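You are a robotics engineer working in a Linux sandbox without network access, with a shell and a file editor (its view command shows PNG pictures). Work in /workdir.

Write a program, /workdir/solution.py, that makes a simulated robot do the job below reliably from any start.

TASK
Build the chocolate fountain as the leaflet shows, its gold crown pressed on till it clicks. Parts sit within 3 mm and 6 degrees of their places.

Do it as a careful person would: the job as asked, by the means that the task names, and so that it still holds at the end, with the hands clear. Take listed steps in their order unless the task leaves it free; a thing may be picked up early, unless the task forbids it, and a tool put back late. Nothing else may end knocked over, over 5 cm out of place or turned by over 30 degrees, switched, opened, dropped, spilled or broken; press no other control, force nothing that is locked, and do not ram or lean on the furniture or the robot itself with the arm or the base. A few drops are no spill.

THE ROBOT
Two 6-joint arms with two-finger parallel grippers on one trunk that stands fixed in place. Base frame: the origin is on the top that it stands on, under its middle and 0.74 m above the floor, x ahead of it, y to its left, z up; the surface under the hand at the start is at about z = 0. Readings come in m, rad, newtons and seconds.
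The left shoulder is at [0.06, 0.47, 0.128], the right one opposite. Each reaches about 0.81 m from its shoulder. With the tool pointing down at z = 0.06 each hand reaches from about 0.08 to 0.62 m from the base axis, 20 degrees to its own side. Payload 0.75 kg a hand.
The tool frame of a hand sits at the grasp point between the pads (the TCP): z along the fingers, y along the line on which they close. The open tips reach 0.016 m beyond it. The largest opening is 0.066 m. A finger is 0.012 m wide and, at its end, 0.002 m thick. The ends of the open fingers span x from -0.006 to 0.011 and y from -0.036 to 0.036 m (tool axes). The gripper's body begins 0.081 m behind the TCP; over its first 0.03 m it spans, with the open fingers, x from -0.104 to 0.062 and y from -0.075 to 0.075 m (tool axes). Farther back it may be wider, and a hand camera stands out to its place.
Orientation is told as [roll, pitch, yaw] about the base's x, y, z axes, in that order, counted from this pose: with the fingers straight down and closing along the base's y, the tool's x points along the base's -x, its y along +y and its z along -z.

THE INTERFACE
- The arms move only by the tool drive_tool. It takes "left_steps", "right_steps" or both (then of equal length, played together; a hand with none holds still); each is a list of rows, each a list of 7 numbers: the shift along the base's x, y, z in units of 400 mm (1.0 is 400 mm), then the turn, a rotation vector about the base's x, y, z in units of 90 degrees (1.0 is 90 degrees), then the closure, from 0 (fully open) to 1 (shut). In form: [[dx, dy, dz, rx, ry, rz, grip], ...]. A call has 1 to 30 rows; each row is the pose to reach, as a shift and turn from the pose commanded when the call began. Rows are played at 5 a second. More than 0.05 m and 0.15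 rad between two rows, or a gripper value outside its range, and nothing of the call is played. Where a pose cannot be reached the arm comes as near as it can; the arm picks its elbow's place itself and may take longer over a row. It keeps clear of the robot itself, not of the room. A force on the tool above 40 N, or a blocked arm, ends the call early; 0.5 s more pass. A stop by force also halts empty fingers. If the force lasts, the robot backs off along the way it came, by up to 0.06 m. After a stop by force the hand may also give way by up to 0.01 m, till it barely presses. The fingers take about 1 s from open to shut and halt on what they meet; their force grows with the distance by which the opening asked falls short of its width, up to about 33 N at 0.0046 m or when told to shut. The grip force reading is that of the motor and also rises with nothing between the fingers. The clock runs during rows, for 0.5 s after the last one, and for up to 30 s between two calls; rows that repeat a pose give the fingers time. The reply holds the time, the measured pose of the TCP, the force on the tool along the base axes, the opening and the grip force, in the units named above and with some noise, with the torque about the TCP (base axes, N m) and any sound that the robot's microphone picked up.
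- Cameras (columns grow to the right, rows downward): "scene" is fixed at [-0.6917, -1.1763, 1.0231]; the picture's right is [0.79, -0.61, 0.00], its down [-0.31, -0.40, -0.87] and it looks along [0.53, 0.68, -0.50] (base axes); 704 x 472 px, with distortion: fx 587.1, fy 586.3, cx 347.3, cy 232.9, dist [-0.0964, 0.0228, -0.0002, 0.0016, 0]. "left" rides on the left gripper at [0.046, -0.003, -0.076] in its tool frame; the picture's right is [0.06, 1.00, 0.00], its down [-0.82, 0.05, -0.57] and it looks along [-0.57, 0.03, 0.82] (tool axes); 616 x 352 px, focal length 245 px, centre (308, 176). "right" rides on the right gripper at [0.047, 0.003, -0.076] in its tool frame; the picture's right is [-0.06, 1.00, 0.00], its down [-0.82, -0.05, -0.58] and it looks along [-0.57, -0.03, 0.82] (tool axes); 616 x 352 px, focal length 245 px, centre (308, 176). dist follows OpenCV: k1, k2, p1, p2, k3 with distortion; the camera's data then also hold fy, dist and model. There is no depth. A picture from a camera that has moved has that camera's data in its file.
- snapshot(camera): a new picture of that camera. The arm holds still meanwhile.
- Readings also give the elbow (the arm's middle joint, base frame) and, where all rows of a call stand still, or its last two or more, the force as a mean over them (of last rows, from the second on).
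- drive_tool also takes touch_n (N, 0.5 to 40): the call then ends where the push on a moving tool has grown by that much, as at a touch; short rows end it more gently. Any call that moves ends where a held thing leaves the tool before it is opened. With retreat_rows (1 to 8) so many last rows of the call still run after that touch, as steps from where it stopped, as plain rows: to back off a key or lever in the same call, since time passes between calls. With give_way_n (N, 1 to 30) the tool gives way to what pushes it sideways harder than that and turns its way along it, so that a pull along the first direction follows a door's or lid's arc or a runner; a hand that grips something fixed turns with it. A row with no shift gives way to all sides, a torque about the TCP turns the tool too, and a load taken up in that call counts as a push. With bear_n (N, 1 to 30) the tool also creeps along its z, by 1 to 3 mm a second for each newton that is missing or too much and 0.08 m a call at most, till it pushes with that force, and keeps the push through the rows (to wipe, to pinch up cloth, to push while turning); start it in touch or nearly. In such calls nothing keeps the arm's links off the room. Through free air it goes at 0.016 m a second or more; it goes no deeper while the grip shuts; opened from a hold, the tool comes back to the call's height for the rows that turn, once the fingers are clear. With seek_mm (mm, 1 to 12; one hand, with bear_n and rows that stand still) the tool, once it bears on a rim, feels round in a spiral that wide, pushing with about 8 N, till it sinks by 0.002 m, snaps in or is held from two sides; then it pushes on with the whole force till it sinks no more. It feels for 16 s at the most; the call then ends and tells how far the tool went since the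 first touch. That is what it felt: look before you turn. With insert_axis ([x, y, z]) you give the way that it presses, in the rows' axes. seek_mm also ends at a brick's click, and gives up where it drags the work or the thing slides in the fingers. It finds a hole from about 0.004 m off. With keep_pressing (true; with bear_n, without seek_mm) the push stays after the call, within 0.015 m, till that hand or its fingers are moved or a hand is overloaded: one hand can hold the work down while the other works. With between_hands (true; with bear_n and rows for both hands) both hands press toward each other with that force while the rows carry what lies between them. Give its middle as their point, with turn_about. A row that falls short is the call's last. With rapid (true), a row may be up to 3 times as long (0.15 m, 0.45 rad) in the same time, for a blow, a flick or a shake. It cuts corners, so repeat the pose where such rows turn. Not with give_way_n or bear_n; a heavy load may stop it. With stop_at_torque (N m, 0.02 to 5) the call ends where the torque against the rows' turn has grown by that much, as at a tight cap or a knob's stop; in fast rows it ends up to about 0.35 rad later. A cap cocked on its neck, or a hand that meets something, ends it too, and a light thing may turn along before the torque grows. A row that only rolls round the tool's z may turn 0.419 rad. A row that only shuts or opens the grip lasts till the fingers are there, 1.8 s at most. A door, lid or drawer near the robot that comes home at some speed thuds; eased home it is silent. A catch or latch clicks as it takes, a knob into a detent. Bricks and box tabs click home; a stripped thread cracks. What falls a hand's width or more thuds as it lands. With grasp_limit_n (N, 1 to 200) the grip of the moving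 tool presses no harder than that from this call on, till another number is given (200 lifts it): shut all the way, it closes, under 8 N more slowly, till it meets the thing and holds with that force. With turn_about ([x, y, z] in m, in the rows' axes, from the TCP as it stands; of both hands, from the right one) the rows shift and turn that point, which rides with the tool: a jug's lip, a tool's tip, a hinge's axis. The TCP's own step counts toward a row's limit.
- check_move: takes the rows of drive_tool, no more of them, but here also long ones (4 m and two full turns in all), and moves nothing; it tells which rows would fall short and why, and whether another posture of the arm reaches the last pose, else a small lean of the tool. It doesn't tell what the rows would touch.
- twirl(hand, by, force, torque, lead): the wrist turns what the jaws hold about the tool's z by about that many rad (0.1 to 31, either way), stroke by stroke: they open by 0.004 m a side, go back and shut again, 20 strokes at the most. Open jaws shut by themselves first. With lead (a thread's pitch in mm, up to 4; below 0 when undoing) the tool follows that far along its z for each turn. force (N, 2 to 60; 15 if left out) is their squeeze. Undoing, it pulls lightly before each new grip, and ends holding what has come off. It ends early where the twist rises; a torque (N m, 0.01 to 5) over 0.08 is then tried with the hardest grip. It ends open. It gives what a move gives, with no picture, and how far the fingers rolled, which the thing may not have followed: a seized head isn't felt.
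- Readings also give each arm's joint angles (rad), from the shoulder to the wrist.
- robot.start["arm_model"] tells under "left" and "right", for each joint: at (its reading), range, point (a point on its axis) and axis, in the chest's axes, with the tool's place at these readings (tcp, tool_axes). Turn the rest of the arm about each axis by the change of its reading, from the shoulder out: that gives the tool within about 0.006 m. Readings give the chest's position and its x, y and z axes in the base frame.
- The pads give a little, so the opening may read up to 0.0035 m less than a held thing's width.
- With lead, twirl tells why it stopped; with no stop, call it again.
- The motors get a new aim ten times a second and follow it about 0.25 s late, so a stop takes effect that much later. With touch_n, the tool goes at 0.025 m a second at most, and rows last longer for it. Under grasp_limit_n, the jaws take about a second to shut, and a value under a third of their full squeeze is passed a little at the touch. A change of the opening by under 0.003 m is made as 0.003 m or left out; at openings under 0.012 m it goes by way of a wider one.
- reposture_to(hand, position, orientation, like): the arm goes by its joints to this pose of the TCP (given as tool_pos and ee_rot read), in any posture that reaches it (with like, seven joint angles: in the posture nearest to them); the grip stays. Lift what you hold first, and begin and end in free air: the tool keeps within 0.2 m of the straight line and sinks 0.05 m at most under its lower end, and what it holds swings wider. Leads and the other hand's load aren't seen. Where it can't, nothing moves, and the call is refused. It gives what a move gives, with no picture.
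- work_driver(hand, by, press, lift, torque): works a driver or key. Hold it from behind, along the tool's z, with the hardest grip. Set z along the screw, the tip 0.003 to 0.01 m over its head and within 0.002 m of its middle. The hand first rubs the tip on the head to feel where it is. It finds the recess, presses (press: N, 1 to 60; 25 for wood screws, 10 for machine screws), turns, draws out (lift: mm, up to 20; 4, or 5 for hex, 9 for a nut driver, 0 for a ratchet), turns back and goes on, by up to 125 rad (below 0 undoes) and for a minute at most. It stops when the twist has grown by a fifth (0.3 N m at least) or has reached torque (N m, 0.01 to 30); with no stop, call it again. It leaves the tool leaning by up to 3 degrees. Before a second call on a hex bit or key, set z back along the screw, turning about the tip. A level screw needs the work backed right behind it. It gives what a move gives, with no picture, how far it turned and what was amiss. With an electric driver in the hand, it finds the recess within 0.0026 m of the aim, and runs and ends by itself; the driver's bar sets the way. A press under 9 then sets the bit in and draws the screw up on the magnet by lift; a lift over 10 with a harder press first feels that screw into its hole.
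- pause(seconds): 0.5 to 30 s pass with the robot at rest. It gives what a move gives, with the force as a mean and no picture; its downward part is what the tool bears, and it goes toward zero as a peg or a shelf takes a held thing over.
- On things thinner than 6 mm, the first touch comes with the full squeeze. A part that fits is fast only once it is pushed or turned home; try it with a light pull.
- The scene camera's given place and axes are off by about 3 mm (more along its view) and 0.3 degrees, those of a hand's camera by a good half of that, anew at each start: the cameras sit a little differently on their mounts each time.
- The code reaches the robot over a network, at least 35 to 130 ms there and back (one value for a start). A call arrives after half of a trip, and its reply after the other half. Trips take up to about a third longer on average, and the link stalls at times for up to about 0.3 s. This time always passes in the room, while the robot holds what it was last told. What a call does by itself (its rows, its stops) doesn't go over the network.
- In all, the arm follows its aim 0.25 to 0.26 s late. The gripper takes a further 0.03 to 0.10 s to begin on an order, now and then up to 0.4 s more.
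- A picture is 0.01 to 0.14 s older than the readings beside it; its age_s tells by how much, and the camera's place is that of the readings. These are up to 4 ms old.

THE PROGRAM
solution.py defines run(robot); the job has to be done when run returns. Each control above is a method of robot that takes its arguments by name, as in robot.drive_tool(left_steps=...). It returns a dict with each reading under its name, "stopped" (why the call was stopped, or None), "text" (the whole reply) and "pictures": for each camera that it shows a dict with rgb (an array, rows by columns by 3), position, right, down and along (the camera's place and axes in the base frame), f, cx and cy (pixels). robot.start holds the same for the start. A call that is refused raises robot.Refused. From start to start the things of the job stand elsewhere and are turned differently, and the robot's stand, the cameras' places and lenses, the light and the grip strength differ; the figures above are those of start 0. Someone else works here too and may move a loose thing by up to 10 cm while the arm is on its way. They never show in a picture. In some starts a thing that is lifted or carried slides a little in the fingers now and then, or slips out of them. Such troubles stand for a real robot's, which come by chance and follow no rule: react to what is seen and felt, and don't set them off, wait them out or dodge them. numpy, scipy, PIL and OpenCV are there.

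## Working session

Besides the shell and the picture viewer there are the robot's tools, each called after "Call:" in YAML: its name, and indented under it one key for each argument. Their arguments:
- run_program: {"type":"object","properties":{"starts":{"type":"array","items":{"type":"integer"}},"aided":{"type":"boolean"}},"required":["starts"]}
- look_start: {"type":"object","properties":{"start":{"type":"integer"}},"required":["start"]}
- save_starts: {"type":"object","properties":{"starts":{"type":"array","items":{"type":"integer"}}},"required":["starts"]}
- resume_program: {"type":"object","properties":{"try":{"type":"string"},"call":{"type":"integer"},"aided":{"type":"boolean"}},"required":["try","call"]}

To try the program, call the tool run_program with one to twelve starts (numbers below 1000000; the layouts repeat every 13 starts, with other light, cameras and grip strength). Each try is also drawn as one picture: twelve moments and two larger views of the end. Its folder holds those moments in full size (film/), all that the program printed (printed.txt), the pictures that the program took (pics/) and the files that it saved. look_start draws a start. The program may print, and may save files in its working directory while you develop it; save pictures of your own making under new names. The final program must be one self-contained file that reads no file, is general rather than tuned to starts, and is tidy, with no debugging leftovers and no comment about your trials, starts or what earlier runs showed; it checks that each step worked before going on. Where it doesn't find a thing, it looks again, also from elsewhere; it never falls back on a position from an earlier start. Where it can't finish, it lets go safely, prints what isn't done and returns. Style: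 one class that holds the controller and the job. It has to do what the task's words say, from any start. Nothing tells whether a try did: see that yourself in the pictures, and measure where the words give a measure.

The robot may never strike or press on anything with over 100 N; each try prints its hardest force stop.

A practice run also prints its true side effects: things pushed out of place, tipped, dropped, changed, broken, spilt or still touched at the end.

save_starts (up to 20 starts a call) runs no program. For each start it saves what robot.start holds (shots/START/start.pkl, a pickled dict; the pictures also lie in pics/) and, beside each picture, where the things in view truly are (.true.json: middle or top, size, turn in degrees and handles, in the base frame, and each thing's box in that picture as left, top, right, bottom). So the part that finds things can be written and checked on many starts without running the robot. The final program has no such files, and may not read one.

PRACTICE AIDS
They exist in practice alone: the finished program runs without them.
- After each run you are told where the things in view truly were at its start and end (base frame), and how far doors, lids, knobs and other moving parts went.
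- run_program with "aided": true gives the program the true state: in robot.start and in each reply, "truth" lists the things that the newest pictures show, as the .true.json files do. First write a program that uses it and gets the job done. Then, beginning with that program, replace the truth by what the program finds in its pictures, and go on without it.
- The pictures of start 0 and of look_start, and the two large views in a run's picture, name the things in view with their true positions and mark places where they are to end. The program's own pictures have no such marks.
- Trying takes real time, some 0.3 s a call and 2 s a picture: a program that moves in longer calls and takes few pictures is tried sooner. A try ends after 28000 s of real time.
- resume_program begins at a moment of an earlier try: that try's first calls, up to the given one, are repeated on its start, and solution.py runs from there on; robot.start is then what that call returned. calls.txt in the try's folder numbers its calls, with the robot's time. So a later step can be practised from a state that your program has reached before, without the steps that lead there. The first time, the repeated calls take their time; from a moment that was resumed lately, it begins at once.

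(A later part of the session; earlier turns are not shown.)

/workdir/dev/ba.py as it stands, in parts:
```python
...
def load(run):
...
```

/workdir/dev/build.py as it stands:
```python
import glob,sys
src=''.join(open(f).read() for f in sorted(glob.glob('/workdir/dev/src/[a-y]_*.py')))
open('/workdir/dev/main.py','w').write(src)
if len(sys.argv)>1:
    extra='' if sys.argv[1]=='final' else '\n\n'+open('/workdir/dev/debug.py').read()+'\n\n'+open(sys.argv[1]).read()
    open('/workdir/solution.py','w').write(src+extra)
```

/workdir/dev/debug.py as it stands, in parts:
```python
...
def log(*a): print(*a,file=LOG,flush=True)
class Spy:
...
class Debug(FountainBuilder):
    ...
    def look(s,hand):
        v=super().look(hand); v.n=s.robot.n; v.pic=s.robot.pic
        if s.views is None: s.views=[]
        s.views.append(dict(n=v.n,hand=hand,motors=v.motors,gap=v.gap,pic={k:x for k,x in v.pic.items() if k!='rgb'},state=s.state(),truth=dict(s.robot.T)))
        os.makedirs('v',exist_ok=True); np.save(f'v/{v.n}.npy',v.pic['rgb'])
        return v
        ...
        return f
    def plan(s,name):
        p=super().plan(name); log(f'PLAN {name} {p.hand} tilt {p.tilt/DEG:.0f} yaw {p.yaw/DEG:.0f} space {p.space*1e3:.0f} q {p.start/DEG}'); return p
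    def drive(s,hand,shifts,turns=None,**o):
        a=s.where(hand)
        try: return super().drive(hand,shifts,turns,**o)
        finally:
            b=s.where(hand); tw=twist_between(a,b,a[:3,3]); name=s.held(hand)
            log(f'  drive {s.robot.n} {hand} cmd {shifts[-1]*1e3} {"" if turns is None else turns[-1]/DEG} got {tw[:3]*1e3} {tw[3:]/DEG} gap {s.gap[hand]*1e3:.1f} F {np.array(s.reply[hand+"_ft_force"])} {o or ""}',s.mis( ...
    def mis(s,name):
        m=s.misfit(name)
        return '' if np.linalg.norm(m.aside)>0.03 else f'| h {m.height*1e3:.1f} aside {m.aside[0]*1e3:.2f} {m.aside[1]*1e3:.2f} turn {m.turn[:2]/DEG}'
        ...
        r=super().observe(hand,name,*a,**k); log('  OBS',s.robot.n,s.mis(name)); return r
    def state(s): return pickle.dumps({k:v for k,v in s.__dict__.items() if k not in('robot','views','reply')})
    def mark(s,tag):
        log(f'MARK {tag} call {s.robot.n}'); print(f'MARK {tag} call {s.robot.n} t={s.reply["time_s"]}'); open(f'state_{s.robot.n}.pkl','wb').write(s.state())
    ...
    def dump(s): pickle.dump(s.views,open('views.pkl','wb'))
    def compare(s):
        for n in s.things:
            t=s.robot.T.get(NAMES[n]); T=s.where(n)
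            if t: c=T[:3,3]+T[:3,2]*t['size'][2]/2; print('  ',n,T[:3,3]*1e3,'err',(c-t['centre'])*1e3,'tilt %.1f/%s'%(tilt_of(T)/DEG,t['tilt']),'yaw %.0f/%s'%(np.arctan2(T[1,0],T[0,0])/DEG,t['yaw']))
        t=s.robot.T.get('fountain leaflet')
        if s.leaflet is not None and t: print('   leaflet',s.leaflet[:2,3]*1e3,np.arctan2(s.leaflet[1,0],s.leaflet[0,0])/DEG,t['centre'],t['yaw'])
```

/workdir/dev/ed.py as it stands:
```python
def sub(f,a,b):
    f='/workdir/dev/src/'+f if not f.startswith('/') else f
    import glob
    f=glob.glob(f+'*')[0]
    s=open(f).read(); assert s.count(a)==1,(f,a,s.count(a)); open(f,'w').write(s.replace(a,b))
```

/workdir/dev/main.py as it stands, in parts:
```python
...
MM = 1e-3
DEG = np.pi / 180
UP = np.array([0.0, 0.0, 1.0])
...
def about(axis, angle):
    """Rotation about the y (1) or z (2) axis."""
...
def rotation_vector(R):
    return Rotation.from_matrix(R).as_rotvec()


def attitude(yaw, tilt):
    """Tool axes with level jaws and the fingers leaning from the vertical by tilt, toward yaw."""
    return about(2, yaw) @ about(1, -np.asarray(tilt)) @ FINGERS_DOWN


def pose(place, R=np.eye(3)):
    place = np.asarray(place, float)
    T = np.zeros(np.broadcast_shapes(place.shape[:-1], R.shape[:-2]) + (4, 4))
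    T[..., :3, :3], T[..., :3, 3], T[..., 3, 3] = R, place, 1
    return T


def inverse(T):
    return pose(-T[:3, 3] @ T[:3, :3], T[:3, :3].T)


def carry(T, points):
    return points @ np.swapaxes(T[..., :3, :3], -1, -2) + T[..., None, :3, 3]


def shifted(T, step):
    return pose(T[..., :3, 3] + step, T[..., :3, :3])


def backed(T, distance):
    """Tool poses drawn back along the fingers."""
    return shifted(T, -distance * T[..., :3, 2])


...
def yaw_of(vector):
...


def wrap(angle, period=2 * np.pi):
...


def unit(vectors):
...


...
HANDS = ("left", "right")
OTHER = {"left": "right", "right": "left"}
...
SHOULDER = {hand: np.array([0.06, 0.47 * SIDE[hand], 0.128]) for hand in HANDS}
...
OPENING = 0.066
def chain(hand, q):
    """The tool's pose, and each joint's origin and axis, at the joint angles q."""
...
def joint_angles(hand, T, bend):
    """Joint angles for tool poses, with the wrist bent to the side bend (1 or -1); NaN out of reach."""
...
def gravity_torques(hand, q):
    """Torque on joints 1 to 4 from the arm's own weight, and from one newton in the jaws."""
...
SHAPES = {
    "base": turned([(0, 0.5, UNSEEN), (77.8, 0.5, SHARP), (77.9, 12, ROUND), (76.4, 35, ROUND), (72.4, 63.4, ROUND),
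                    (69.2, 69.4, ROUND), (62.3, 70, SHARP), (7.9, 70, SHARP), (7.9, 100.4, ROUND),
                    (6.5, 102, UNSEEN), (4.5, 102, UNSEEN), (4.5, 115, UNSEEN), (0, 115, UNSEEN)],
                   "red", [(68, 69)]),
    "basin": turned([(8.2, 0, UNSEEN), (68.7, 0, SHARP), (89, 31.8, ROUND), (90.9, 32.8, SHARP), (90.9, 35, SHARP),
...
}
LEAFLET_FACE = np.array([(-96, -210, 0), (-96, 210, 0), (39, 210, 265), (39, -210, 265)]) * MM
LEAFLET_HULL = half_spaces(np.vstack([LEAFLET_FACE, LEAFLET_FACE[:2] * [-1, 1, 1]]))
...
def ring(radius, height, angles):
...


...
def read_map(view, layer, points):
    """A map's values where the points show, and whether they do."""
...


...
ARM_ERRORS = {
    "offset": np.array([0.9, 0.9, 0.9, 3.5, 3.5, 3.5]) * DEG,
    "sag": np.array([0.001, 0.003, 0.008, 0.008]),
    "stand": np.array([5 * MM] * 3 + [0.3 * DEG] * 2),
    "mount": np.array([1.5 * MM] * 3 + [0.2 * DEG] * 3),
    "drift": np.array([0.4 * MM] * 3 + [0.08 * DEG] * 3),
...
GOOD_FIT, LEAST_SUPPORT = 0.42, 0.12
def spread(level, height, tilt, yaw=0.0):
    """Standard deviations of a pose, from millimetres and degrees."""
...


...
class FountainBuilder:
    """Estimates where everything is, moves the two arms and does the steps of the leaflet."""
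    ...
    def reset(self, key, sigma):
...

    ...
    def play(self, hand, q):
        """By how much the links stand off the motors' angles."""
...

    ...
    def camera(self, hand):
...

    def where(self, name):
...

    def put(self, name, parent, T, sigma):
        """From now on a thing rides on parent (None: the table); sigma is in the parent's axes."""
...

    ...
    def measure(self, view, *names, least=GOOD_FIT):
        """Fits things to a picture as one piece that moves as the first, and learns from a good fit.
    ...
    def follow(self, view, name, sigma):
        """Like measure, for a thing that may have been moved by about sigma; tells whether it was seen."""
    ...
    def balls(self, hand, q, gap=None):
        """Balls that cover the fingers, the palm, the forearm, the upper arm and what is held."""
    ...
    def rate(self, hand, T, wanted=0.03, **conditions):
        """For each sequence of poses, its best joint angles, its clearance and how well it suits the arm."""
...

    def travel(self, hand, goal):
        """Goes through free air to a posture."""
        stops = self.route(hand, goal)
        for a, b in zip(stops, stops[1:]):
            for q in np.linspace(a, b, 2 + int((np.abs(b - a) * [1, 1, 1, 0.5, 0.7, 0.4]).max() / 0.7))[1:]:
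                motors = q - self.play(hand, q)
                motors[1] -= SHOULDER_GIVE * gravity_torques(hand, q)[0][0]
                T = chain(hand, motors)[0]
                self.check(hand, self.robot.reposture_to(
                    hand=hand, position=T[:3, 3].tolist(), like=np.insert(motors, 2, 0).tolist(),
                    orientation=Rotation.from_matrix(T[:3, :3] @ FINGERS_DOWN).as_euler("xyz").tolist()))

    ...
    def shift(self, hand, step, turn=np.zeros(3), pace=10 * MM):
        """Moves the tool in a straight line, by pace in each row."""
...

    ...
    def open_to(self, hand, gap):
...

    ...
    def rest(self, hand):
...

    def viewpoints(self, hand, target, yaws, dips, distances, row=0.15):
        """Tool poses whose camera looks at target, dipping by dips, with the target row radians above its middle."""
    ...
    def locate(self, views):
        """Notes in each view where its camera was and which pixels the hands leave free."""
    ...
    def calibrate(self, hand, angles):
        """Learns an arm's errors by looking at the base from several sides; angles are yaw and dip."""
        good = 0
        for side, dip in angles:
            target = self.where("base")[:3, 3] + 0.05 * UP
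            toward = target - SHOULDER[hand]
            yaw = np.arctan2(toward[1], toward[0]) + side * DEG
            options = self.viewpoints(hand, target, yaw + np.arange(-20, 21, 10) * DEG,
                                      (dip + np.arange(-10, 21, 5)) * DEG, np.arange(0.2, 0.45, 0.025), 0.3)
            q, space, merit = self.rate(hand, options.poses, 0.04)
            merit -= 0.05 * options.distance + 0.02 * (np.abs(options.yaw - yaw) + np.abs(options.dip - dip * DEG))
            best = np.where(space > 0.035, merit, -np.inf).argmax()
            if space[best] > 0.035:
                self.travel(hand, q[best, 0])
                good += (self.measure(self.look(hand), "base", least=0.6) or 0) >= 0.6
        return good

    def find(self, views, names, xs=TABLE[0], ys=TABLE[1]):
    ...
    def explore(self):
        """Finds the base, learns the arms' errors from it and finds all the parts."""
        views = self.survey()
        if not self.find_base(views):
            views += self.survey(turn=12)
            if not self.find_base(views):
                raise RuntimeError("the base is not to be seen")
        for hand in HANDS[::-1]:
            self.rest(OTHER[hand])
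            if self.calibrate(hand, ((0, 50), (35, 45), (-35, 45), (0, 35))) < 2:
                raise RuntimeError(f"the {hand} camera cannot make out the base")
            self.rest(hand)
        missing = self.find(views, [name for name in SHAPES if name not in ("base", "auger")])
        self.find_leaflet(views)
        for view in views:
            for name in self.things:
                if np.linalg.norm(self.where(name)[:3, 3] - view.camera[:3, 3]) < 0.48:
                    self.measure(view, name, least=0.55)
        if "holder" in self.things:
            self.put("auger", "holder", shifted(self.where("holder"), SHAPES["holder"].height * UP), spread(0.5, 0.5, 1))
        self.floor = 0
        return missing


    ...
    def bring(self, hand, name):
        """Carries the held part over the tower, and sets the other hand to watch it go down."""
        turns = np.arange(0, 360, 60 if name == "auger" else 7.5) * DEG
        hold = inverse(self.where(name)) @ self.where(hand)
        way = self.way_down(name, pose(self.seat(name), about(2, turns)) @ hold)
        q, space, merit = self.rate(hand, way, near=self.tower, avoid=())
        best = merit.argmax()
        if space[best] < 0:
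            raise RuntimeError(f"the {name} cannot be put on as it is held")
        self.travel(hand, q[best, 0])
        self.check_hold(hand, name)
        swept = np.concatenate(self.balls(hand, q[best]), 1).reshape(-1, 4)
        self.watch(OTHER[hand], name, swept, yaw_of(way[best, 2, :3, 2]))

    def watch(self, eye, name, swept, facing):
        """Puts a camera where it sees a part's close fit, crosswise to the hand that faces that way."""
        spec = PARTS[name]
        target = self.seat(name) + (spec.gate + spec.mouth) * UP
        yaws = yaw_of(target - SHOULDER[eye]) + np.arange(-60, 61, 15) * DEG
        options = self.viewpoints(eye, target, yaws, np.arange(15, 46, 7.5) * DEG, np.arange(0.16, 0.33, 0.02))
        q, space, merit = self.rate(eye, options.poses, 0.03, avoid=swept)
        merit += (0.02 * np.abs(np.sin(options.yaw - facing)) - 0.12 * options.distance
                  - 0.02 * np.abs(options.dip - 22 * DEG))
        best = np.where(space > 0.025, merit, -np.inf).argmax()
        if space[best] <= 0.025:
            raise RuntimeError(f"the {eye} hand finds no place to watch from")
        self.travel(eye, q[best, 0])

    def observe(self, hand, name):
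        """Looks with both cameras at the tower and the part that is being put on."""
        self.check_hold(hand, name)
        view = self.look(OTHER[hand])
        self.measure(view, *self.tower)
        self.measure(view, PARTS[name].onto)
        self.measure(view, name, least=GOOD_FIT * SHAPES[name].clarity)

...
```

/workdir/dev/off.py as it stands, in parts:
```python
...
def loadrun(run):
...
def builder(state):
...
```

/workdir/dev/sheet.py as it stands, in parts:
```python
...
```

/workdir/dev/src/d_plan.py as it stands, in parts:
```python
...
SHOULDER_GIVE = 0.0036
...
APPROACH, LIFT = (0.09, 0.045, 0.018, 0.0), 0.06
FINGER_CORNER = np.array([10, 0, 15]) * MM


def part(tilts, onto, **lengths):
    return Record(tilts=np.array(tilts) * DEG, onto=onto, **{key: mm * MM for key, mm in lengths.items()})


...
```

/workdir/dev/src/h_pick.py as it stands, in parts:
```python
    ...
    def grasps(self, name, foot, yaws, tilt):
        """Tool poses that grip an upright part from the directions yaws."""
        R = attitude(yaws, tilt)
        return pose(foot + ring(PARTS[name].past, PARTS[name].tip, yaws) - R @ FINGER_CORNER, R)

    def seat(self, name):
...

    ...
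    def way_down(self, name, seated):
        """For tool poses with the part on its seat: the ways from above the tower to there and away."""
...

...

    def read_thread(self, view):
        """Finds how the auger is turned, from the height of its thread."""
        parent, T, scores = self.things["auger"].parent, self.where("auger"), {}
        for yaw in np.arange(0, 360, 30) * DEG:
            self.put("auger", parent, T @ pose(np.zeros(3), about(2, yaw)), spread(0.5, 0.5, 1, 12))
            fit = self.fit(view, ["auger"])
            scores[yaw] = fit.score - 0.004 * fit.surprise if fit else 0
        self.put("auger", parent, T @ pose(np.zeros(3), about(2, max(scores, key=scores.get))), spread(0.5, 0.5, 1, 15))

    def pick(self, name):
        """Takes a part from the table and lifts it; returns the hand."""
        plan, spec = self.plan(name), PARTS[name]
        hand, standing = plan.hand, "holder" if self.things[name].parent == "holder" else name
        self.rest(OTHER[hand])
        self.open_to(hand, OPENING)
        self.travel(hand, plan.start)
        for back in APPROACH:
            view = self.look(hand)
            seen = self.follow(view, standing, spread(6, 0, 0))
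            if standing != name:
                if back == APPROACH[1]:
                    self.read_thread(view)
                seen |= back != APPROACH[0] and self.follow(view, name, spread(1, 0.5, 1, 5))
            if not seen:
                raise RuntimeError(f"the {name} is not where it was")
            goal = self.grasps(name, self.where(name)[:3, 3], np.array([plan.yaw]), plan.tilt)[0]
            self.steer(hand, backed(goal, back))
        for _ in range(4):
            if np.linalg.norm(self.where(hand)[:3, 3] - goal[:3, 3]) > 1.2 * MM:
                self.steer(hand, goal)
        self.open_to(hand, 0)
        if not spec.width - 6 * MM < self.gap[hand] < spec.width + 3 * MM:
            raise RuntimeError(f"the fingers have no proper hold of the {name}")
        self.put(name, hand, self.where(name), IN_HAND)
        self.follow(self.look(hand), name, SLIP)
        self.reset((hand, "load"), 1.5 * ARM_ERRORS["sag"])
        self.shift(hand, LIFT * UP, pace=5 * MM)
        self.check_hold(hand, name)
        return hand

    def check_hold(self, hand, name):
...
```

```bash
cd /workdir; cat > tmp/t11.py <<'E'
import sys,re; sys.path.insert(0,'/workdir/dev')
from off import *
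R=pickle.load(open(sorted(glob.glob('/workdir/runs/*/probe.pkl'))[-1],'rb'))
np.set_printoptions(precision=2,formatter={'float':lambda x:f'{x:6.2f}'})
for tag,cmd,q,T,p in R:
    if tag=='start': T0,q0,c=T,q,np.zeros(3); print(tag,q/DEG); continue
    c=c+cmd; w=joint_angles('right',shifted(T0,c*MM),1)
    print(tag,'err',(T[:3,3]-T0[:3,3])*1e3-c,'rot',rotation_vector(T[:3,:3]@T0[:3,:3].T)*1e3,'dq',(q-w)*1e3)
E
python3 tmp/t11.py
```

```text
start [ 56.65   8.82  82.03  -0.73  38.46   1.03]
zero err [  0.00   0.00  -0.40] rot [ -1.66   1.12  -1.00] dq [  0.37   0.89  -0.89  -1.64   2.03   2.16]
zero err [  0.00   0.00  -0.90] rot [ -1.66   1.12  -1.00] dq [  0.37   0.91   0.74  -1.67   0.37   2.20]
zero err [  0.00   0.00  -1.20] rot [ -1.66   1.12  -1.00] dq [  0.37   0.93   1.71  -1.69  -0.63   2.22]
zero err [  0.00   0.10  -1.40] rot [ -1.66   1.12  -1.00] dq [  0.51   1.23   1.97  -1.87  -1.19   2.45]
zero err [ -0.10   0.10  -1.60] rot [ -3.31   2.24   0.00] dq [  0.33   1.91   0.70  -0.33   1.40   0.49]
zero err [ -0.10   0.10  -1.90] rot [ -3.31   2.24   0.00] dq [  0.33   1.93   1.67  -0.35   0.40   0.51]
zero err [ -0.20   0.20  -2.30] rot [ -3.31   2.24   0.00] dq [  0.67   2.05   2.84  -0.79  -0.88   1.09]
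zero err [ -0.30   0.20  -2.50] rot [ -3.31   2.24   0.00] dq [  0.87   1.88   3.74  -1.06  -1.61   1.44]
1mm err [ -0.20  -0.10  -2.90] rot [ -4.14   2.80   0.00] dq [  0.26   1.68   4.83  -0.28  -1.51   0.44]
1mm err [ -0.10   0.30  -2.00] rot [ -2.48   1.68   0.00] dq [  0.60   2.11   2.27  -0.74  -1.38   1.00]
1mm err [ -0.10   0.30  -1.30] rot [ -2.48   1.68   0.00] dq [  0.60   2.06   0.01  -0.70   0.94   0.96]
1mm err [ -0.50   0.20  -2.70] rot [ -4.14   2.80   0.00] dq [  1.28   2.02   3.70  -1.56  -0.71   2.11]
1mm err [ -0.30   0.50  -1.70] rot [ -3.31   2.24   0.00] dq [  1.28   2.74  -0.09  -1.54   1.37   2.07]
1mm err [ -0.40   0.30  -2.50] rot [ -4.14   2.80   0.00] dq [  1.21   2.51   2.38  -1.47   0.13   1.99]
1mm err [ -0.70  -0.10  -3.40] rot [ -4.14   2.80   0.00] dq [  1.29   0.95   7.49  -1.64  -3.42   2.21]
1mm err [ -0.70   0.00  -2.60] rot [ -4.14   2.80   0.00] dq [  1.42   1.13   4.57  -1.77  -0.68   2.38]
1mm err [ -0.60  -0.10  -3.20] rot [ -4.14   2.80   0.00] dq [  1.08   1.16   6.54  -1.38  -2.68   1.87]
1mm err [ -0.50   0.10  -2.20] rot [ -4.14   2.80   0.00] dq [  1.15   1.76   2.39  -1.40   0.87   1.90]
1mm err [ -0.40   0.30  -1.30] rot [ -3.31   2.24  -0.00] dq [  1.22   1.96  -0.37  -1.48   2.43   1.98]
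1mm err [ -0.60   0.20  -3.10] rot [ -4.97   3.36   0.00] dq [  1.48   2.47   3.92  -1.86  -0.37   2.51]
1mm err [ -0.60   0.20  -2.20] rot [ -4.97   3.36   0.00] dq [  1.48   2.30   1.14  -1.81   2.58   2.44]
1mm err [ -0.50   0.10  -3.10] rot [ -4.14   2.80   1.00] dq [  0.77   2.01   5.05   0.34  -2.07  -0.36]
1mm err [ -0.60   0.10  -2.80] rot [ -4.14   2.80   1.00] dq [  0.97   1.78   4.37   0.08  -1.15  -0.03]
1mm err [ -0.50   0.40  -1.80] rot [ -3.31   2.24   1.00] dq [  1.18   2.20   0.98  -0.16   0.83   0.28]
1mm err [ -0.60  -0.20  -2.80] rot [ -4.14   2.80   1.00] dq [  0.57   0.97   5.47   0.62  -1.44  -0.73]
1mm err [ -0.40   0.00  -1.80] rot [ -1.66   1.12   1.00] dq [  0.44   0.49   4.32   0.73  -2.82  -0.92]
1mm err [ -0.90   0.00  -3.00] rot [ -4.14   2.80   1.00] dq [  1.46   1.08   5.99  -0.59  -2.06   0.84]
1mm err [ -0.90   0.00  -2.30] rot [ -4.14   2.80   1.00] dq [  1.46   0.90   3.90  -0.54   0.21   0.78]
1mm err [ -0.70   0.30  -1.90] rot [ -3.31   2.24   1.00] dq [  1.45   1.63   2.08  -0.55   0.29   0.78]
1mm err [ -0.70   0.10  -1.60] rot [ -3.31   2.24   1.00] dq [  1.18   0.98   1.95  -0.17   1.06   0.29]
1mm err [ -0.70   0.30  -1.40] rot [ -1.66   1.12   2.00] dq [  1.08   0.73   2.66   1.27  -1.40  -1.60]
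1mm err [ -0.80   0.40  -1.00] rot [ -1.66   1.12   2.00] dq [  1.42   0.71   1.35   0.83  -0.07  -1.03]
1mm err [ -0.80   0.40  -0.40] rot [ -1.66   1.12   2.00] dq [  1.42   0.52  -0.40   0.87   1.87  -1.08]
start [ 56.75   9.15  82.31  -0.92  38.41   1.29]
3mm err [ -0.10   0.20   0.40] rot [  0.83  -0.56   2.00] dq [ -0.27  -0.10  -0.69   2.83  -0.25  -3.70]
3mm err [  0.20   0.00   1.50] rot [  2.48  -1.68   2.00] dq [ -1.15  -1.11  -1.97   3.96   0.03  -5.20]
3mm err [  0.00  -0.00   1.60] rot [  2.48  -1.68   2.00] dq [ -0.74  -1.53  -1.73   3.48   0.22  -4.58]
3mm err [ -0.20  -0.30   1.00] rot [  2.48  -1.68   2.00] dq [ -0.74  -2.67   1.81   3.48  -2.19  -4.58]
3mm err [ -0.20  -0.20   1.30] rot [  2.48  -1.68   2.00] dq [ -0.60  -2.47   0.54   3.37  -1.11  -4.43]
3mm err [  0.00   0.10   2.80] rot [  4.14  -2.80   2.00] dq [ -0.60  -2.45  -3.46   3.42   0.88  -4.52]
3mm err [ -0.60  -0.20   1.60] rot [  2.48  -1.68   2.00] dq [  0.22  -3.34   0.72   2.35  -0.41  -3.11]
3mm err [ -0.60  -0.20   3.10] rot [  4.97  -3.36   3.00] dq [ -0.14  -5.00  -0.49   4.23  -0.55  -5.58]
3mm err [ -0.60  -0.30   3.50] rot [  4.97  -3.36   3.00] dq [ -0.28  -5.48  -1.18   4.50   0.62  -5.92]
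3mm err [ -0.50  -0.30   4.40] rot [  6.63  -4.48   2.00] dq [ -0.10  -6.44  -1.87   2.85   0.28  -3.82]
3mm err [ -0.80  -0.50   4.50] rot [  6.63  -4.48   2.00] dq [  0.25  -7.67  -0.53   2.39   0.18  -3.22]
3mm err [ -0.70  -0.60   4.80] rot [  8.28  -5.60   2.00] dq [ -0.08  -8.69   0.88   2.82  -2.22  -3.82]
3mm err [ -1.00  -0.90   5.50] rot [  8.28  -5.60   2.00] dq [  0.13 -10.48   0.95   2.59  -0.51  -3.51]
3mm err [ -1.10  -0.90   5.60] rot [  8.29  -5.60   4.00] dq [ -0.43 -10.81   1.08   6.52  -0.33  -8.53]
3mm err [ -0.90  -0.70   6.60] rot [  9.95  -6.71   4.00] dq [ -0.56 -11.20  -0.73   6.82  -0.15  -8.92]
3mm err [ -1.00  -0.90   6.40] rot [  9.95  -6.71   4.00] dq [ -0.63 -11.93   0.95   7.01  -1.09  -9.16]
3mm err [ -1.30  -1.00   6.20] rot [  7.58  -6.65   2.46] dq [  0.84 -12.07   0.77   0.76   1.29  -2.79]
3mm err [ -1.20  -0.70   7.30] rot [  9.23  -7.77   2.46] dq [  1.05 -12.50  -1.32   0.42   1.82  -2.40]
3mm err [ -1.30  -0.80   7.10] rot [  9.23  -7.77   2.46] dq [  1.12 -12.95  -0.02   0.28   0.97  -2.22]
3mm err [ -1.60  -0.90   6.10] rot [  9.23  -7.77   2.46] dq [  1.61 -13.20   3.73  -0.68  -2.52  -1.02]
start [ 56.72   9.77  82.33  -0.66  38.28   0.97]
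3mm/6rows err [ -0.30  -0.10   0.70] rot [ -0.00   0.00   0.00] dq [  0.48  -0.96  -1.02  -0.56   1.99   0.74]
3mm/6rows err [ -0.20  -0.10   1.60] rot [  0.83  -0.56  -1.00] dq [  0.65  -1.37  -2.96  -2.04   3.35   2.65]
3mm/6rows err [ -0.30  -0.00   1.90] rot [  0.83  -0.56  -1.00] dq [  0.99  -1.38  -3.95  -2.47   4.36   3.23]
3mm/6rows err [ -0.40  -0.20   2.40] rot [  2.49  -1.68  -1.00] dq [  0.93  -3.12  -2.23  -2.50   2.38   3.23]
3mm/6rows err [ -0.50  -0.40   1.90] rot [  2.49  -1.68  -1.00] dq [  0.87  -3.79   0.35  -2.49   0.46   3.21]
3mm/6rows err [ -0.80  -0.60   2.30] rot [  2.49  -1.68  -1.00] dq [  1.22  -5.07   0.77  -2.97   1.33   3.83]
3mm/6rows err [ -0.80  -1.00   1.80] rot [  2.49  -1.68  -1.00] dq [  0.68  -6.07   3.81  -2.33  -0.72   2.99]
3mm/6rows err [ -0.60  -0.50   4.90] rot [  5.81  -3.91   0.00] dq [  0.58  -6.96  -3.31  -0.83   3.28   0.98]
3mm/6rows err [ -1.00  -0.90   5.10] rot [  5.81  -3.91   0.00] dq [  0.87  -9.00  -1.20  -1.24   3.21   1.51]
3mm/6rows err [ -1.40  -1.20   4.50] rot [  5.81  -3.91   1.00] dq [  0.91 -10.43   2.76   0.04   0.66  -0.16]
3mm/6rows err [ -1.50  -1.20   5.50] rot [  5.81  -3.91   1.00] dq [  1.12 -11.13   0.38  -0.19   3.76   0.14]
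3mm/6rows err [ -1.50  -1.60   6.20] rot [  8.30  -5.58   1.00] dq [  0.59 -13.74   3.14   0.47   0.60  -0.76]
3mm/6rows err [ -1.80  -1.60   6.40] rot [  8.30  -5.58   1.00] dq [  1.21 -14.49   3.49  -0.43   1.00   0.40]
3mm/6rows err [ -1.80  -1.70   7.80] rot [  9.96  -6.70   1.00] dq [  1.08 -16.30   2.29  -0.25   2.02   0.14]
3mm/6rows err [ -1.50  -1.60   9.40] rot [ 12.44  -8.37   1.00] dq [  0.61 -17.51   0.10   0.44   2.41  -0.78]
3mm/6rows err [ -2.00  -2.00   8.40] rot [ 11.73  -9.44  -0.53] dq [  2.08 -19.08   5.64  -6.06  -1.49   5.84]
3mm/6rows err [ -1.80  -2.00   9.80] rot [ 13.39 -10.55  -0.53] dq [  1.68 -20.35   3.70  -5.50  -0.28   5.10]
3mm/6rows err [ -2.20  -2.20  10.80] rot [ 13.39 -10.55  -0.53] dq [  2.24 -22.41   3.13  -6.40   2.35   6.24]
3mm/6rows err [ -1.90  -2.00  12.00] rot [ 15.88 -12.23  -0.54] dq [  1.90 -23.24   1.77  -6.04   1.53   5.71]
3mm/6rows err [ -2.40  -2.60  11.60] rot [ 15.05 -11.67  -0.54] dq [  2.12 -25.38   5.57  -6.53   0.89   6.33]
start [ 56.73   9.79  82.25  -0.67  38.35   0.98]
.3mm err [ -0.10  -0.00   0.20] rot [ -1.66   1.12  -1.00] dq [  0.57   0.65  -2.57  -1.83   3.94   2.44]
.3mm err [ -0.00   0.10   0.60] rot [ -0.00   0.00  -1.00] dq [  0.51   0.22  -2.30  -1.82   2.10   2.39]
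.3mm err [ -0.10   0.10   0.80] rot [  0.00   0.00  -1.00] dq [  0.71   0.00  -2.67  -2.06   2.69   2.70]
.3mm err [ -0.10  -0.00   1.00] rot [ -0.00   0.00  -1.00] dq [  0.58  -0.31  -2.91  -1.89   3.24   2.48]
.3mm err [ -0.10  -0.00   1.20] rot [  0.00  -0.00  -1.00] dq [  0.58  -0.34  -3.53  -1.88   3.90   2.47]
.3mm err [ -0.10   0.20   1.50] rot [  1.66  -1.12  -1.00] dq [  0.85  -0.66  -3.08  -2.29   1.77   2.97]
.3mm err [ -0.10   0.10   1.70] rot [  1.66  -1.12  -1.00] dq [  0.72  -0.98  -3.32  -2.12   2.32   2.74]
.3mm err [ -0.20  -0.00   1.80] rot [  1.66  -1.12  -1.00] dq [  0.79  -1.48  -2.97  -2.20   2.47   2.86]
.3mm err [ -0.30  -0.10   2.00] rot [  1.66  -1.12  -1.00] dq [  0.86  -1.99  -2.95  -2.29   2.95   2.96]
.3mm err [ -0.20   0.40   1.70] rot [  1.66  -1.12  -1.00] dq [  1.32  -0.32  -4.22  -2.87   2.57   3.73]
.3mm err [ -0.20   0.30   1.80] rot [  1.66  -1.12  -1.00] dq [  1.19  -0.63  -4.14  -2.71   2.79   3.51]
.3mm err [ -0.20   0.20   2.00] rot [  1.66  -1.12  -1.00] dq [  1.06  -0.95  -4.36  -2.53   3.34   3.29]
.3mm err [ -0.20   0.10   2.20] rot [  1.66  -1.12  -1.00] dq [  0.92  -1.27  -4.59  -2.36   3.88   3.06]
.3mm err [ -0.30  -0.00   1.90] rot [  2.49  -1.68  -1.00] dq [  1.00  -2.13  -1.91  -2.52   1.06   3.25]
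.3mm err [ -0.30  -0.00   2.10] rot [  2.49  -1.68  -1.00] dq [  1.00  -2.16  -2.53  -2.51   1.72   3.24]
.3mm err [ -0.40  -0.10   2.20] rot [  1.66  -1.12  -1.00] dq [  1.06  -2.24  -3.26  -2.55   3.53   3.31]
.3mm err [ -0.30  -0.00   2.30] rot [  2.49  -1.68  -1.00] dq [  1.00  -2.21  -3.14  -2.51   2.37   3.23]
.3mm err [ -0.40  -0.10   2.40] rot [  2.49  -1.68  -1.00] dq [  1.07  -2.70  -2.79  -2.60   2.52   3.35]
.3mm err [ -0.40  -0.10   2.70] rot [  2.49  -1.68  -1.00] dq [  1.07  -2.76  -3.72  -2.58   3.50   3.33]
.3mm err [ -0.40  -0.10   2.80] rot [  2.49  -1.68  -1.00] dq [  1.07  -2.78  -4.02  -2.58   3.83   3.33]
.3mm err [ -0.50  -0.20   2.90] rot [  2.49  -1.68  -1.00] dq [  1.14  -3.28  -3.67  -2.67   3.98   3.44]
.3mm err [ -0.20  -0.00   2.80] rot [  4.15  -2.80  -1.00] dq [  0.80  -2.96  -2.75  -2.34   0.74   2.97]
.3mm err [ -0.30  -0.10   2.90] rot [  4.15  -2.80  -1.00] dq [  0.87  -3.46  -2.41  -2.43   0.90   3.09]
.3mm err [ -0.30  -0.10   3.10] rot [  2.49  -1.68  -1.00] dq [  0.86  -2.68  -5.17  -2.31   4.87   2.98]
.3mm err [ -0.40  -0.20   3.20] rot [  2.49  -1.68  -1.00] dq [  0.93  -3.18  -4.82  -2.40   5.02   3.10]
.3mm err [ -0.50   0.10   2.70] rot [  4.15  -2.80  -1.00] dq [  1.55  -3.24  -2.04  -3.31   0.32   4.24]
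.3mm err [ -0.50  -0.00   2.80] rot [  4.15  -2.80  -1.00] dq [  1.42  -3.56  -1.95  -3.14   0.54   4.02]
.3mm err [ -0.60   0.00   2.90] rot [  2.13  -2.21   0.24] dq [  1.35  -2.95  -4.13  -2.08   4.10   1.84]
.3mm err [ -0.70  -0.20   2.30] rot [  4.15  -2.79   1.00] dq [  0.81  -4.42   0.91   0.15  -1.48  -0.28]
.3mm err [ -0.80  -0.20   2.40] rot [  2.49  -1.67   1.00] dq [  1.01  -3.82  -1.27  -0.01   2.09  -0.03]
```

```bash
cd /workdir; python3 - <<'E'
import sys; sys.path.insert(0,'/workdir/dev')
from ed import sub
s=open('dev/src/d_plan.py').read()
s=s[:s.index('def part(')]+'''def part(tilts, gates, **lengths):
    return Record(tilts=np.array(tilts) * DEG, gates=[(onto, mm * MM) for onto, mm in gates.items()],
                  **{key: mm * MM for key, mm in lengths.items()})


# In the leaflet's order. A part is gripped where it is width thick, the fingers leaning by one of tilts,
# their lowest corner tip above its foot and their ends depth beyond its axis. Its hole's mouth lies mouth
# above its foot, and its foot ends seat above the table. On the way down, the mouth meets a close fit on
# each thing named in gates, so far above the seat.
PARTS = {
    "basin": part((30, 35, 40), {"base": 32}, width=31, tip=11, depth=17, mouth=0, seat=70),
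    "auger": part((35, 42, 49), {"base": 13}, width=27, tip=58, depth=16, mouth=0, seat=102),
    "column": part((54, 58, 62, 66), {"auger": 146, "basin": 26}, width=48, tip=64, depth=16, mouth=0, seat=74),
    "large tier": part((46, 50, 54), {"column": 35}, width=55, tip=24.5, depth=7, mouth=20, seat=112),
    "medium tier": part((46, 50, 54), {"column": 32}, width=50, tip=21.5, depth=7, mouth=17, seat=150),
    "small tier": part((42, 46, 50, 54), {"column": 30}, width=45, tip=18.5, depth=7, mouth=14, seat=185),
    "crown": part((42, 46, 50, 54), {"column": 10}, width=58, tip=14, depth=14, mouth=0, seat=219),
    "guide": part((0, 15, 30, 42, 50), {"auger": 21, "column": 8}, width=20, tip=20, depth=11, mouth=0, seat=226),
}

'''
open('dev/src/d_plan.py','w').write(s)
sub('h_','''        R = attitude(yaws, tilt)
        return pose(foot + ring(PARTS[name].past, PARTS[name].tip, yaws) - R @ FINGER_CORNER, R)''','''        R, past = attitude(yaws, tilt), PARTS[name].depth * np.sin(tilt) - PAD_WIDTH / 2 * np.cos(tilt)
        return pose(foot + ring(past, PARTS[name].tip, yaws) - R @ FINGER_CORNER, R)''')
sub('d_','FINGER_CORNER = np.array([10, 0, 15]) * MM','FINGER_CORNER, PAD_WIDTH = np.array([10, 0, 15]) * MM, 13 * MM')
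s=open('dev/src/h_pick.py').read()
a=s.index('    def plan('); b=s.index('    def read_thread')
s=s[:a]+'''    def allowed(self, hand, q, margin):
        """Whether the robot lets a hand come into a posture, and by margin nearer to its own shoulder."""
        now, T = chain(hand, self.motors[hand])[0], chain(hand, self.aim(hand, q))[0]
        step = T[:3, 3] - now[:3, 3] + margin * unit((SHOULDER[hand] - T[:3, 3]) * [1, 1, 0])
        row = np.r_[step / 0.4, rotation_vector(T[:3, :3] @ now[:3, :3].T) / (np.pi / 2), 0]
        return "no clear posture" not in self.robot.check_move(**{hand + "_steps": [row.tolist()]})["text"]

    def plan(self, name):
        """Chooses the hand, the lean of its fingers and the side from which it takes a part."""
        yaws, options = np.arange(0, 360, 7.5) * DEG, []
        near = (name, "holder") if self.things[name].parent == "holder" else (name,)
        for hand, tilt in itertools.product(HANDS, PARTS[name].tilts):
            way = self.way_down(name, self.grasps(name, self.seat(name), yaws, tilt))
            _, room, ease = self.rate(hand, way, near=self.tower, gap=PARTS[name].width, avoid=())
            grasp = self.grasps(name, self.where(name)[:3, 3], yaws, tilt)
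            way = np.stack([backed(grasp, APPROACH[0]), backed(grasp, APPROACH[1]), grasp, shifted(grasp, LIFT * UP)], 1)
            q, space, merit = self.rate(hand, way, near=near, gap=OPENING, avoid=())
            space = np.minimum(space, room[ease.argmax()])
            merit += ease.max() + 2 * np.minimum(space, 12 * MM) + 0.01 * min(tilt, 30 * DEG)
            options += [Record(hand=hand, tilt=tilt, yaw=yaws[i], q=q[i], space=space[i], merit=merit[i])
                        for i in np.flatnonzero(space > 3 * MM)]
        options.sort(key=lambda option: -option.merit)
        for margin in (8 * MM, 3 * MM, 0):
            for option in options[:40]:
                if self.allowed(option.hand, option.q[2], margin):
                    return option
        raise RuntimeError(f"no hand can get at the {name}")

'''+s[b:]
s=s.replace("self.travel(hand, plan.start)","self.travel(hand, plan.q[0])")
open('dev/src/h_pick.py','w').write(s)
sub('f_','''                motors = q - self.play(hand, q)
                motors[1] -= SHOULDER_GIVE * gravity_torques(hand, q)[0][0]
''','''                motors = self.aim(hand, q)
''')
sub('f_','''    def travel(self''','''    def aim(self, hand, q):
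        """The motor angles to ask for, so that the links come to rest at q."""
        return q - self.play(hand, q) - [0, SHOULDER_GIVE * gravity_torques(hand, q)[0][0], 0, 0, 0, 0]

    def travel(self''')
sub('g_','''        """Learns an arm's errors by looking at the base from several sides; angles are yaw and dip."""
        good = 0''','''        """Learns an arm's errors by looking at the base from several sides; returns the views that showed it."""
        good = []''')
sub('g_','''                good += (self.measure(self.look(hand), "base", least=0.6) or 0) >= 0.6
        return good
''','''                view = self.look(hand)
                if (self.measure(view, "base", least=0.6) or 0) >= 0.6:
                    good.append(view)
        return good

    def read_label(self, views):
        """Turns the base so that its x axis points to its label, as a corner of its hexagonal spindle does."""
        T, angles = self.where("base"), np.arange(360) * DEG
        redness, count = np.zeros((2, 360))
        for view, height in itertools.product(self.locate(views), LABEL_HEIGHTS):
            points = carry(T, ring(LABEL_RADIUS, height, angles))
            colours, seen = read_map(view, view.image, carry(inverse(view.camera), points))
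            seen &= (unit(view.camera[:3, 3] - points) * (ring(1, 0, angles) @ T[:3, :3].T)).sum(1) > 0.25
            redness += seen * (colours[:, 0] > 1.35 * colours[:, 1])
            count += seen
        label = (count - 2 * redness) / (count + 1)
        score = sum(np.roll(label, shift) for shift in range(-LABEL_SPAN // 2, LABEL_SPAN // 2 + 1))
        self.things["base"].pose[:3, :3] @= about(2, angles[score.argmax()])
''')
sub('g_','''        for hand in HANDS[::-1]:
            self.rest(OTHER[hand])
            if self.calibrate(hand, ((0, 50), (35, 45), (-35, 45), (0, 35))) < 2:
                raise RuntimeError(f"the {hand} camera cannot make out the base")
            self.rest(hand)
''','''        close = []
        for hand in HANDS[::-1]:
            self.rest(OTHER[hand])
            close += self.calibrate(hand, ((0, 50), (35, 45), (-35, 45), (0, 35)))
            if sum(view.hand == hand for view in close) < 2:
                raise RuntimeError(f"the {hand} camera cannot make out the base")
            self.rest(hand)
        self.read_label(close)
''')
sub('b_','LEAFLET_FACE =','LABEL_RADIUS, LABEL_HEIGHTS, LABEL_SPAN = 76.4 * MM, (31 * MM, 36 * MM, 41 * MM), 60\nLEAFLET_FACE =')
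s=open('dev/debug.py').read().replace("q {p.start/DEG}","q {p.q[2]/DEG}")
a=s.index("    def mis(s"); b=s.index("    def state(s)")
s=s[:a]+"""    onto=None
    def misfit(s,name,*a):
        s.onto=a; return super().misfit(name,*a)
    def mis(s,name):
        m=FountainBuilder.misfit(s,name,*(s.onto or PARTS[name].gates[0]))
        return '' if np.linalg.norm(m.aside)>0.03 else f'| h {m.height*1e3:.1f} aside {m.aside[0]*1e3:.2f} {m.aside[1]*1e3:.2f} turn {m.turn[:2]/DEG}'+(f' yaw {yaw_of(s.where(name)[:3,0])/DEG:.1f}' if name=='auger' else '')
    def observe(s,hand,name,*a,**k):
        r=super().observe(hand,name,*a,**k); log('  OBS',s.robot.n,s.mis(name)); return r
"""+s[b:]
open('dev/debug.py','w').write(s)
E
cat > dev/src/i_place.py <<'E'

    # ------------------------------------------------------------ putting on

    def bring(self, hand, name):
        """Carries the held part over the tower; returns the balls that the arm sweeps from there on."""
        turns = np.arange(30, 360, 60 if name == "auger" else 7.5) * DEG + yaw_of(self.where("base")[:3, 0])
        hold = inverse(self.where(name)) @ self.where(hand)
        way = self.way_down(name, pose(self.seat(name), about(2, turns)) @ hold)
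        q, space, merit = self.rate(hand, way, near=self.tower, avoid=())
        best = merit.argmax()
        if space[best] < 0:
            raise RuntimeError(f"the {name} cannot be put on as it is held")
        self.travel(hand, q[best, 0])
        self.check_hold(hand, name)
        return np.concatenate(self.balls(hand, q[best]), 1).reshape(-1, 4)

    def watch(self, eye, target, swept):
        """Puts a camera where it sees target crosswise to the other hand, and keeps out of that one's way."""
        facing = yaw_of(self.where(OTHER[eye])[:3, 1]) - np.pi / 2
        yaws = yaw_of(target - SHOULDER[eye]) + np.arange(-60, 61, 15) * DEG
        options = self.viewpoints(eye, target, yaws, np.arange(15, 46, 7.5) * DEG, np.arange(0.16, 0.33, 0.02))
        q, space, merit = self.rate(eye, options.poses, 0.03, avoid=swept)
        merit += (0.02 * np.abs(np.sin(options.yaw - facing)) - 0.12 * options.distance
                  - 0.02 * np.abs(options.dip - 22 * DEG))
        best = np.where(space > 0.025, merit, -np.inf).argmax()
        if space[best] <= 0.025:
            raise RuntimeError(f"the {eye} hand finds no place to watch from")
        self.travel(eye, q[best, 0])

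    def observe(self, hand, name, onto):
        """Looks with both cameras at the tower and the part that is being put on."""
        self.check_hold(hand, name)
        view = self.look(OTHER[hand])
        self.measure(view, *self.tower)
        for thing in (onto, name):
            self.measure(view, thing, least=GOOD_FIT * SHAPES[thing].clarity)

    def misfit(self, name, onto, gate):
        """A part's height over its seat, the level way from its mouth to the gate, and the turn that rights it."""
        spec, T, below = PARTS[name], self.where(name), self.where(onto)
        mouth = T[:3, 3] + spec.mouth * T[:3, 2]
        centre = below[:3, 3] + below[:3, 2] * (spec.seat + gate + spec.mouth - below[2, 3])
        turn = np.cross(T[:3, 2], UP)
        if name == "auger":
            turn[2] = wrap(yaw_of(self.where("base")[:3, 0]) + 30 * DEG - yaw_of(T[:3, 0]), 60 * DEG)
        return Record(height=mouth[2] - spec.mouth - spec.seat, mouth=mouth, aside=(centre - mouth) * [1, 1, 0], turn=turn)

    def line_up(self, hand, name, onto, gate):
        """Lowers the held part in ever smaller steps to just above a gate, upright and on its axis."""
        seen_at = np.inf
        for _ in range(40):
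            left = self.misfit(name, onto, gate).height - gate
            if left < 0.65 * seen_at - 1 * MM:
                self.observe(hand, name, onto)
                seen_at = left
            misfit = self.misfit(name, onto, gate)
            left = misfit.height - gate
            if left < 1.3 * MM:
                return
            turn = misfit.turn * (left > 10 * MM and np.linalg.norm(misfit.turn) > 0.7 * DEG)
            step = (misfit.aside * (0.9 if left > 10 * MM else 0.6) - np.clip(0.3 * left, 1 * MM, 25 * MM) * UP
                    + np.cross(turn, self.where(hand)[:3, 3] - misfit.mouth))
            self.shift(hand, step, turn, pace=6 * MM)

    def enter(self, hand, name, onto, gate):
        """Pushes the mouth through a gate; feels for the hole if the part stands on the rim."""
        self.shift(hand, -6 * MM * UP, pace=3 * MM)
        self.observe(hand, name, onto)
        if self.misfit(name, onto, gate).height > gate - 2.5 * MM:
            self.drive(hand, np.zeros((3, 3)), bear_n=5, seek_mm=3, insert_axis=[0, 0, -1])
            self.observe(hand, name, onto)
        if self.misfit(name, onto, gate).height > gate - 2.5 * MM:
            raise RuntimeError(f"the {name} does not go onto the {onto}")

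    def settle(self, hand, name, onto, gate):
        """Lowers the part till it is on its seat or goes no farther."""
        for _ in range(8):
            height = self.misfit(name, onto, gate).height
            if height < 0.5 * MM:
                return
            self.shift(hand, -min(height + 1 * MM, 12 * MM) * UP, pace=4 * MM)
            self.observe(hand, name, onto)
            if self.misfit(name, onto, gate).height > height - 0.2 * min(height, 12 * MM):
                return

    def put_on(self, hand, name):
        spec, swept = PARTS[name], self.bring(hand, name)
        for onto, gate in spec.gates:
            self.watch(OTHER[hand], self.seat(name) + (gate + spec.mouth) * UP, swept)
            self.line_up(hand, name, onto, gate)
            self.enter(hand, name, onto, gate)
        self.settle(hand, name, *spec.gates[-1])
        self.release(hand, name)

    def release(self, hand, name):
        T = self.where(name)
        self.put(name, "base", T, spread(0.6, 1, 0.8, 5 * (name == "auger")))
        self.reset((hand, "load"), ARM_ERRORS["load"])
        self.open_to(hand, PARTS[name].width + 14 * MM)
        self.shift(hand, -0.07 * self.where(hand)[:3, 2], pace=6 * MM)
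        self.tower.append(name)
        for eye in HANDS:
            view = self.look(eye)
            self.measure(view, *self.tower[:-1])
            self.follow(view, name, spread(1, 6, 2))
E
cat > tmp/r2.py <<'E'
def run(robot):
    b=Debug(Spy(robot)); t=time.process_time()
    try:
        print('missing',b.explore()); b.mark('explored')
        for name in PARTS:
            h=b.pick(name); b.mark('picked '+name); b.put_on(h,name); b.mark('placed '+name)
    except Exception: traceback.print_exc()
    b.compare(); print('cpu',time.process_time()-t); b.dump()
E
python3 dev/build.py tmp/r2.py
cat > tmp/t9.py <<'E'
import sys,re; sys.path.insert(0,'/workdir/dev')
from off import *
for run in ('013_start0','012_start2','012_start3'):
    V=loadrun(run); b=builder(open(sorted(glob.glob(f'/workdir/runs/{run}/state_6*.pkl'))[0],'rb').read())
    b.read_label(V[16:24]); print(yaw_of(b.where('base')[:3,0])/DEG)
E
python3 tmp/t9.py
```

```text
179.0
178.0
180.0
```

Call:
run_program:
  starts: [0]
  aided: true

```text
start 0: the program ran to its end; ended at 297 s after 285 calls; force stops 0; side effects: none; picture: runs/020_start0/film.png
truly, at the start (base frame, m): fountain basin middle [0.345, 0.249, 0.018], turned -85.0 degrees; auger middle [0.189, 0.402, 0.093], turned -88.0 degrees; fountain column middle [0.132, 0.208, 0.078], turned 180.0 degrees; large fountain tier middle [0.279, -0.175, 0.017], turned -81.0 degrees; medium fountain tier middle [0.271, -0.334, 0.016], turned 89.0 degrees; small fountain tier middle [0.485, -0.17, 0.014], turned -71.0 degrees; auger guide middle [0.483, -0.284, 0.017], turned -136.0 degrees; fountain crown middle [0.2, 0.016, 0.013], turned 160.0 degrees; fountain base middle [0.375, 0.0, 0.058], turned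 -90.0 degrees; fountain leaflet middle [0.56, 0.327, 0.133], turned -91.0 degrees; auger holder middle [0.189, 0.402, 0.017], turned -88.0 degrees
truly, at the end (base frame, m): fountain basin middle [0.375, 0.0, 0.088], turned -139.0 degrees; auger middle [0.375, 0.0, 0.175], turned -32.0 degrees; fountain column middle [0.376, 0.0, 0.152], turned 102.0 degrees; large fountain tier middle [0.338, -0.175, 0.017], turned -82.0 degrees; medium fountain tier middle [0.271, -0.334, 0.016], turned 89.0 degrees; small fountain tier middle [0.485, -0.17, 0.014], turned -71.0 degrees; auger guide middle [0.483, -0.284, 0.017], turned -136.0 degrees; fountain crown middle [0.2, 0.016, 0.013], turned 160.0 degrees; fountain base middle [0.375, 0.0, 0.058], turned -90.0 degrees; auger holder middle [0.186, 0.401, 0.017], turned -90.0 degrees; rose bush middle [0.265, 0.61, 0.033], turned -90.0 degrees; rose bush middle [0.33, 0.61, 0.033], turned -90.0 degrees; fountain leaflet middle [0.56, 0.327, 0.133], turned -91.0 degrees; podium middle [0.405, 0.61, 0.023], turned -90.0 degrees; parts holder middle [0.338, 0.67, 0.009], turned -90.0 degrees; purple racehorse middle [0.31, 0.715, 0.038], turned -90.0 degrees
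missing []
MARK explored call 62 t=55.4
MARK picked basin call 80 t=102.7
MARK placed basin call 126 t=145.5
MARK picked auger call 149 t=170.2
MARK placed auger call 186 t=200.4
MARK picked column call 205 t=220.6
MARK placed column call 276 t=285.4
Traceback (most recent call last):
  File "solution.py", line 1374, in run
    h=b.pick(name); b.mark('picked '+name); b.put_on(h,name); b.mark('placed '+name)
  File "solution.py", line 1180, in pick
    raise RuntimeError(f"the {name} is not where it was")
RuntimeError: the large tier is not where it was
   base [371.8  -0.6   0. ] err [-3.2 -0.6 -0.5] tilt 0.0/0 yaw 178/-90.0
   large tier [ 275.2 -176.1    0. ] err [-62.8  -1.1   0. ] tilt 0.0/0 yaw 0/-82.0
   crown [196.1  14.7  -0. ] err [-3.9 -1.3 -0. ] tilt 0.0/0 yaw -0/160.0
   medium tier [ 267.6 -335.5    0. ] err [-3.4 -1.5 -0.5] tilt 0.0/0 yaw -0/89.0
   basin [371.8  -1.4  69.6] err [-3.2 -1.4 -0.9] tilt 0.1/0 yaw -54/-139.0
   holder [185.  400.7   0. ] err [-1.  -0.3 -0.5] tilt 0.0/0 yaw -0/-90.0
   small tier [ 481.6 -171.8   -0. ] err [-3.4 -1.8 -0. ] tilt 0.0/0 yaw 0/-71.0
   guide [ 479.9 -286.    -0. ] err [-3.1 -2.  -0. ] tilt 0.0/0 yaw -0/-136.0
   column [372.3  -1.1  73.6] err [-3.7 -1.1 -0.9] tilt 0.0/0 yaw -79/102.0
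   auger [371.8  -0.9 101.5] err [-3.1 -0.9 -1. ] tilt 0.1/0 yaw -33/-32.0
   leaflet [560. 325.] -2.0 [0.56, 0.327, 0.133] -91.0
cpu 105.715577836
```

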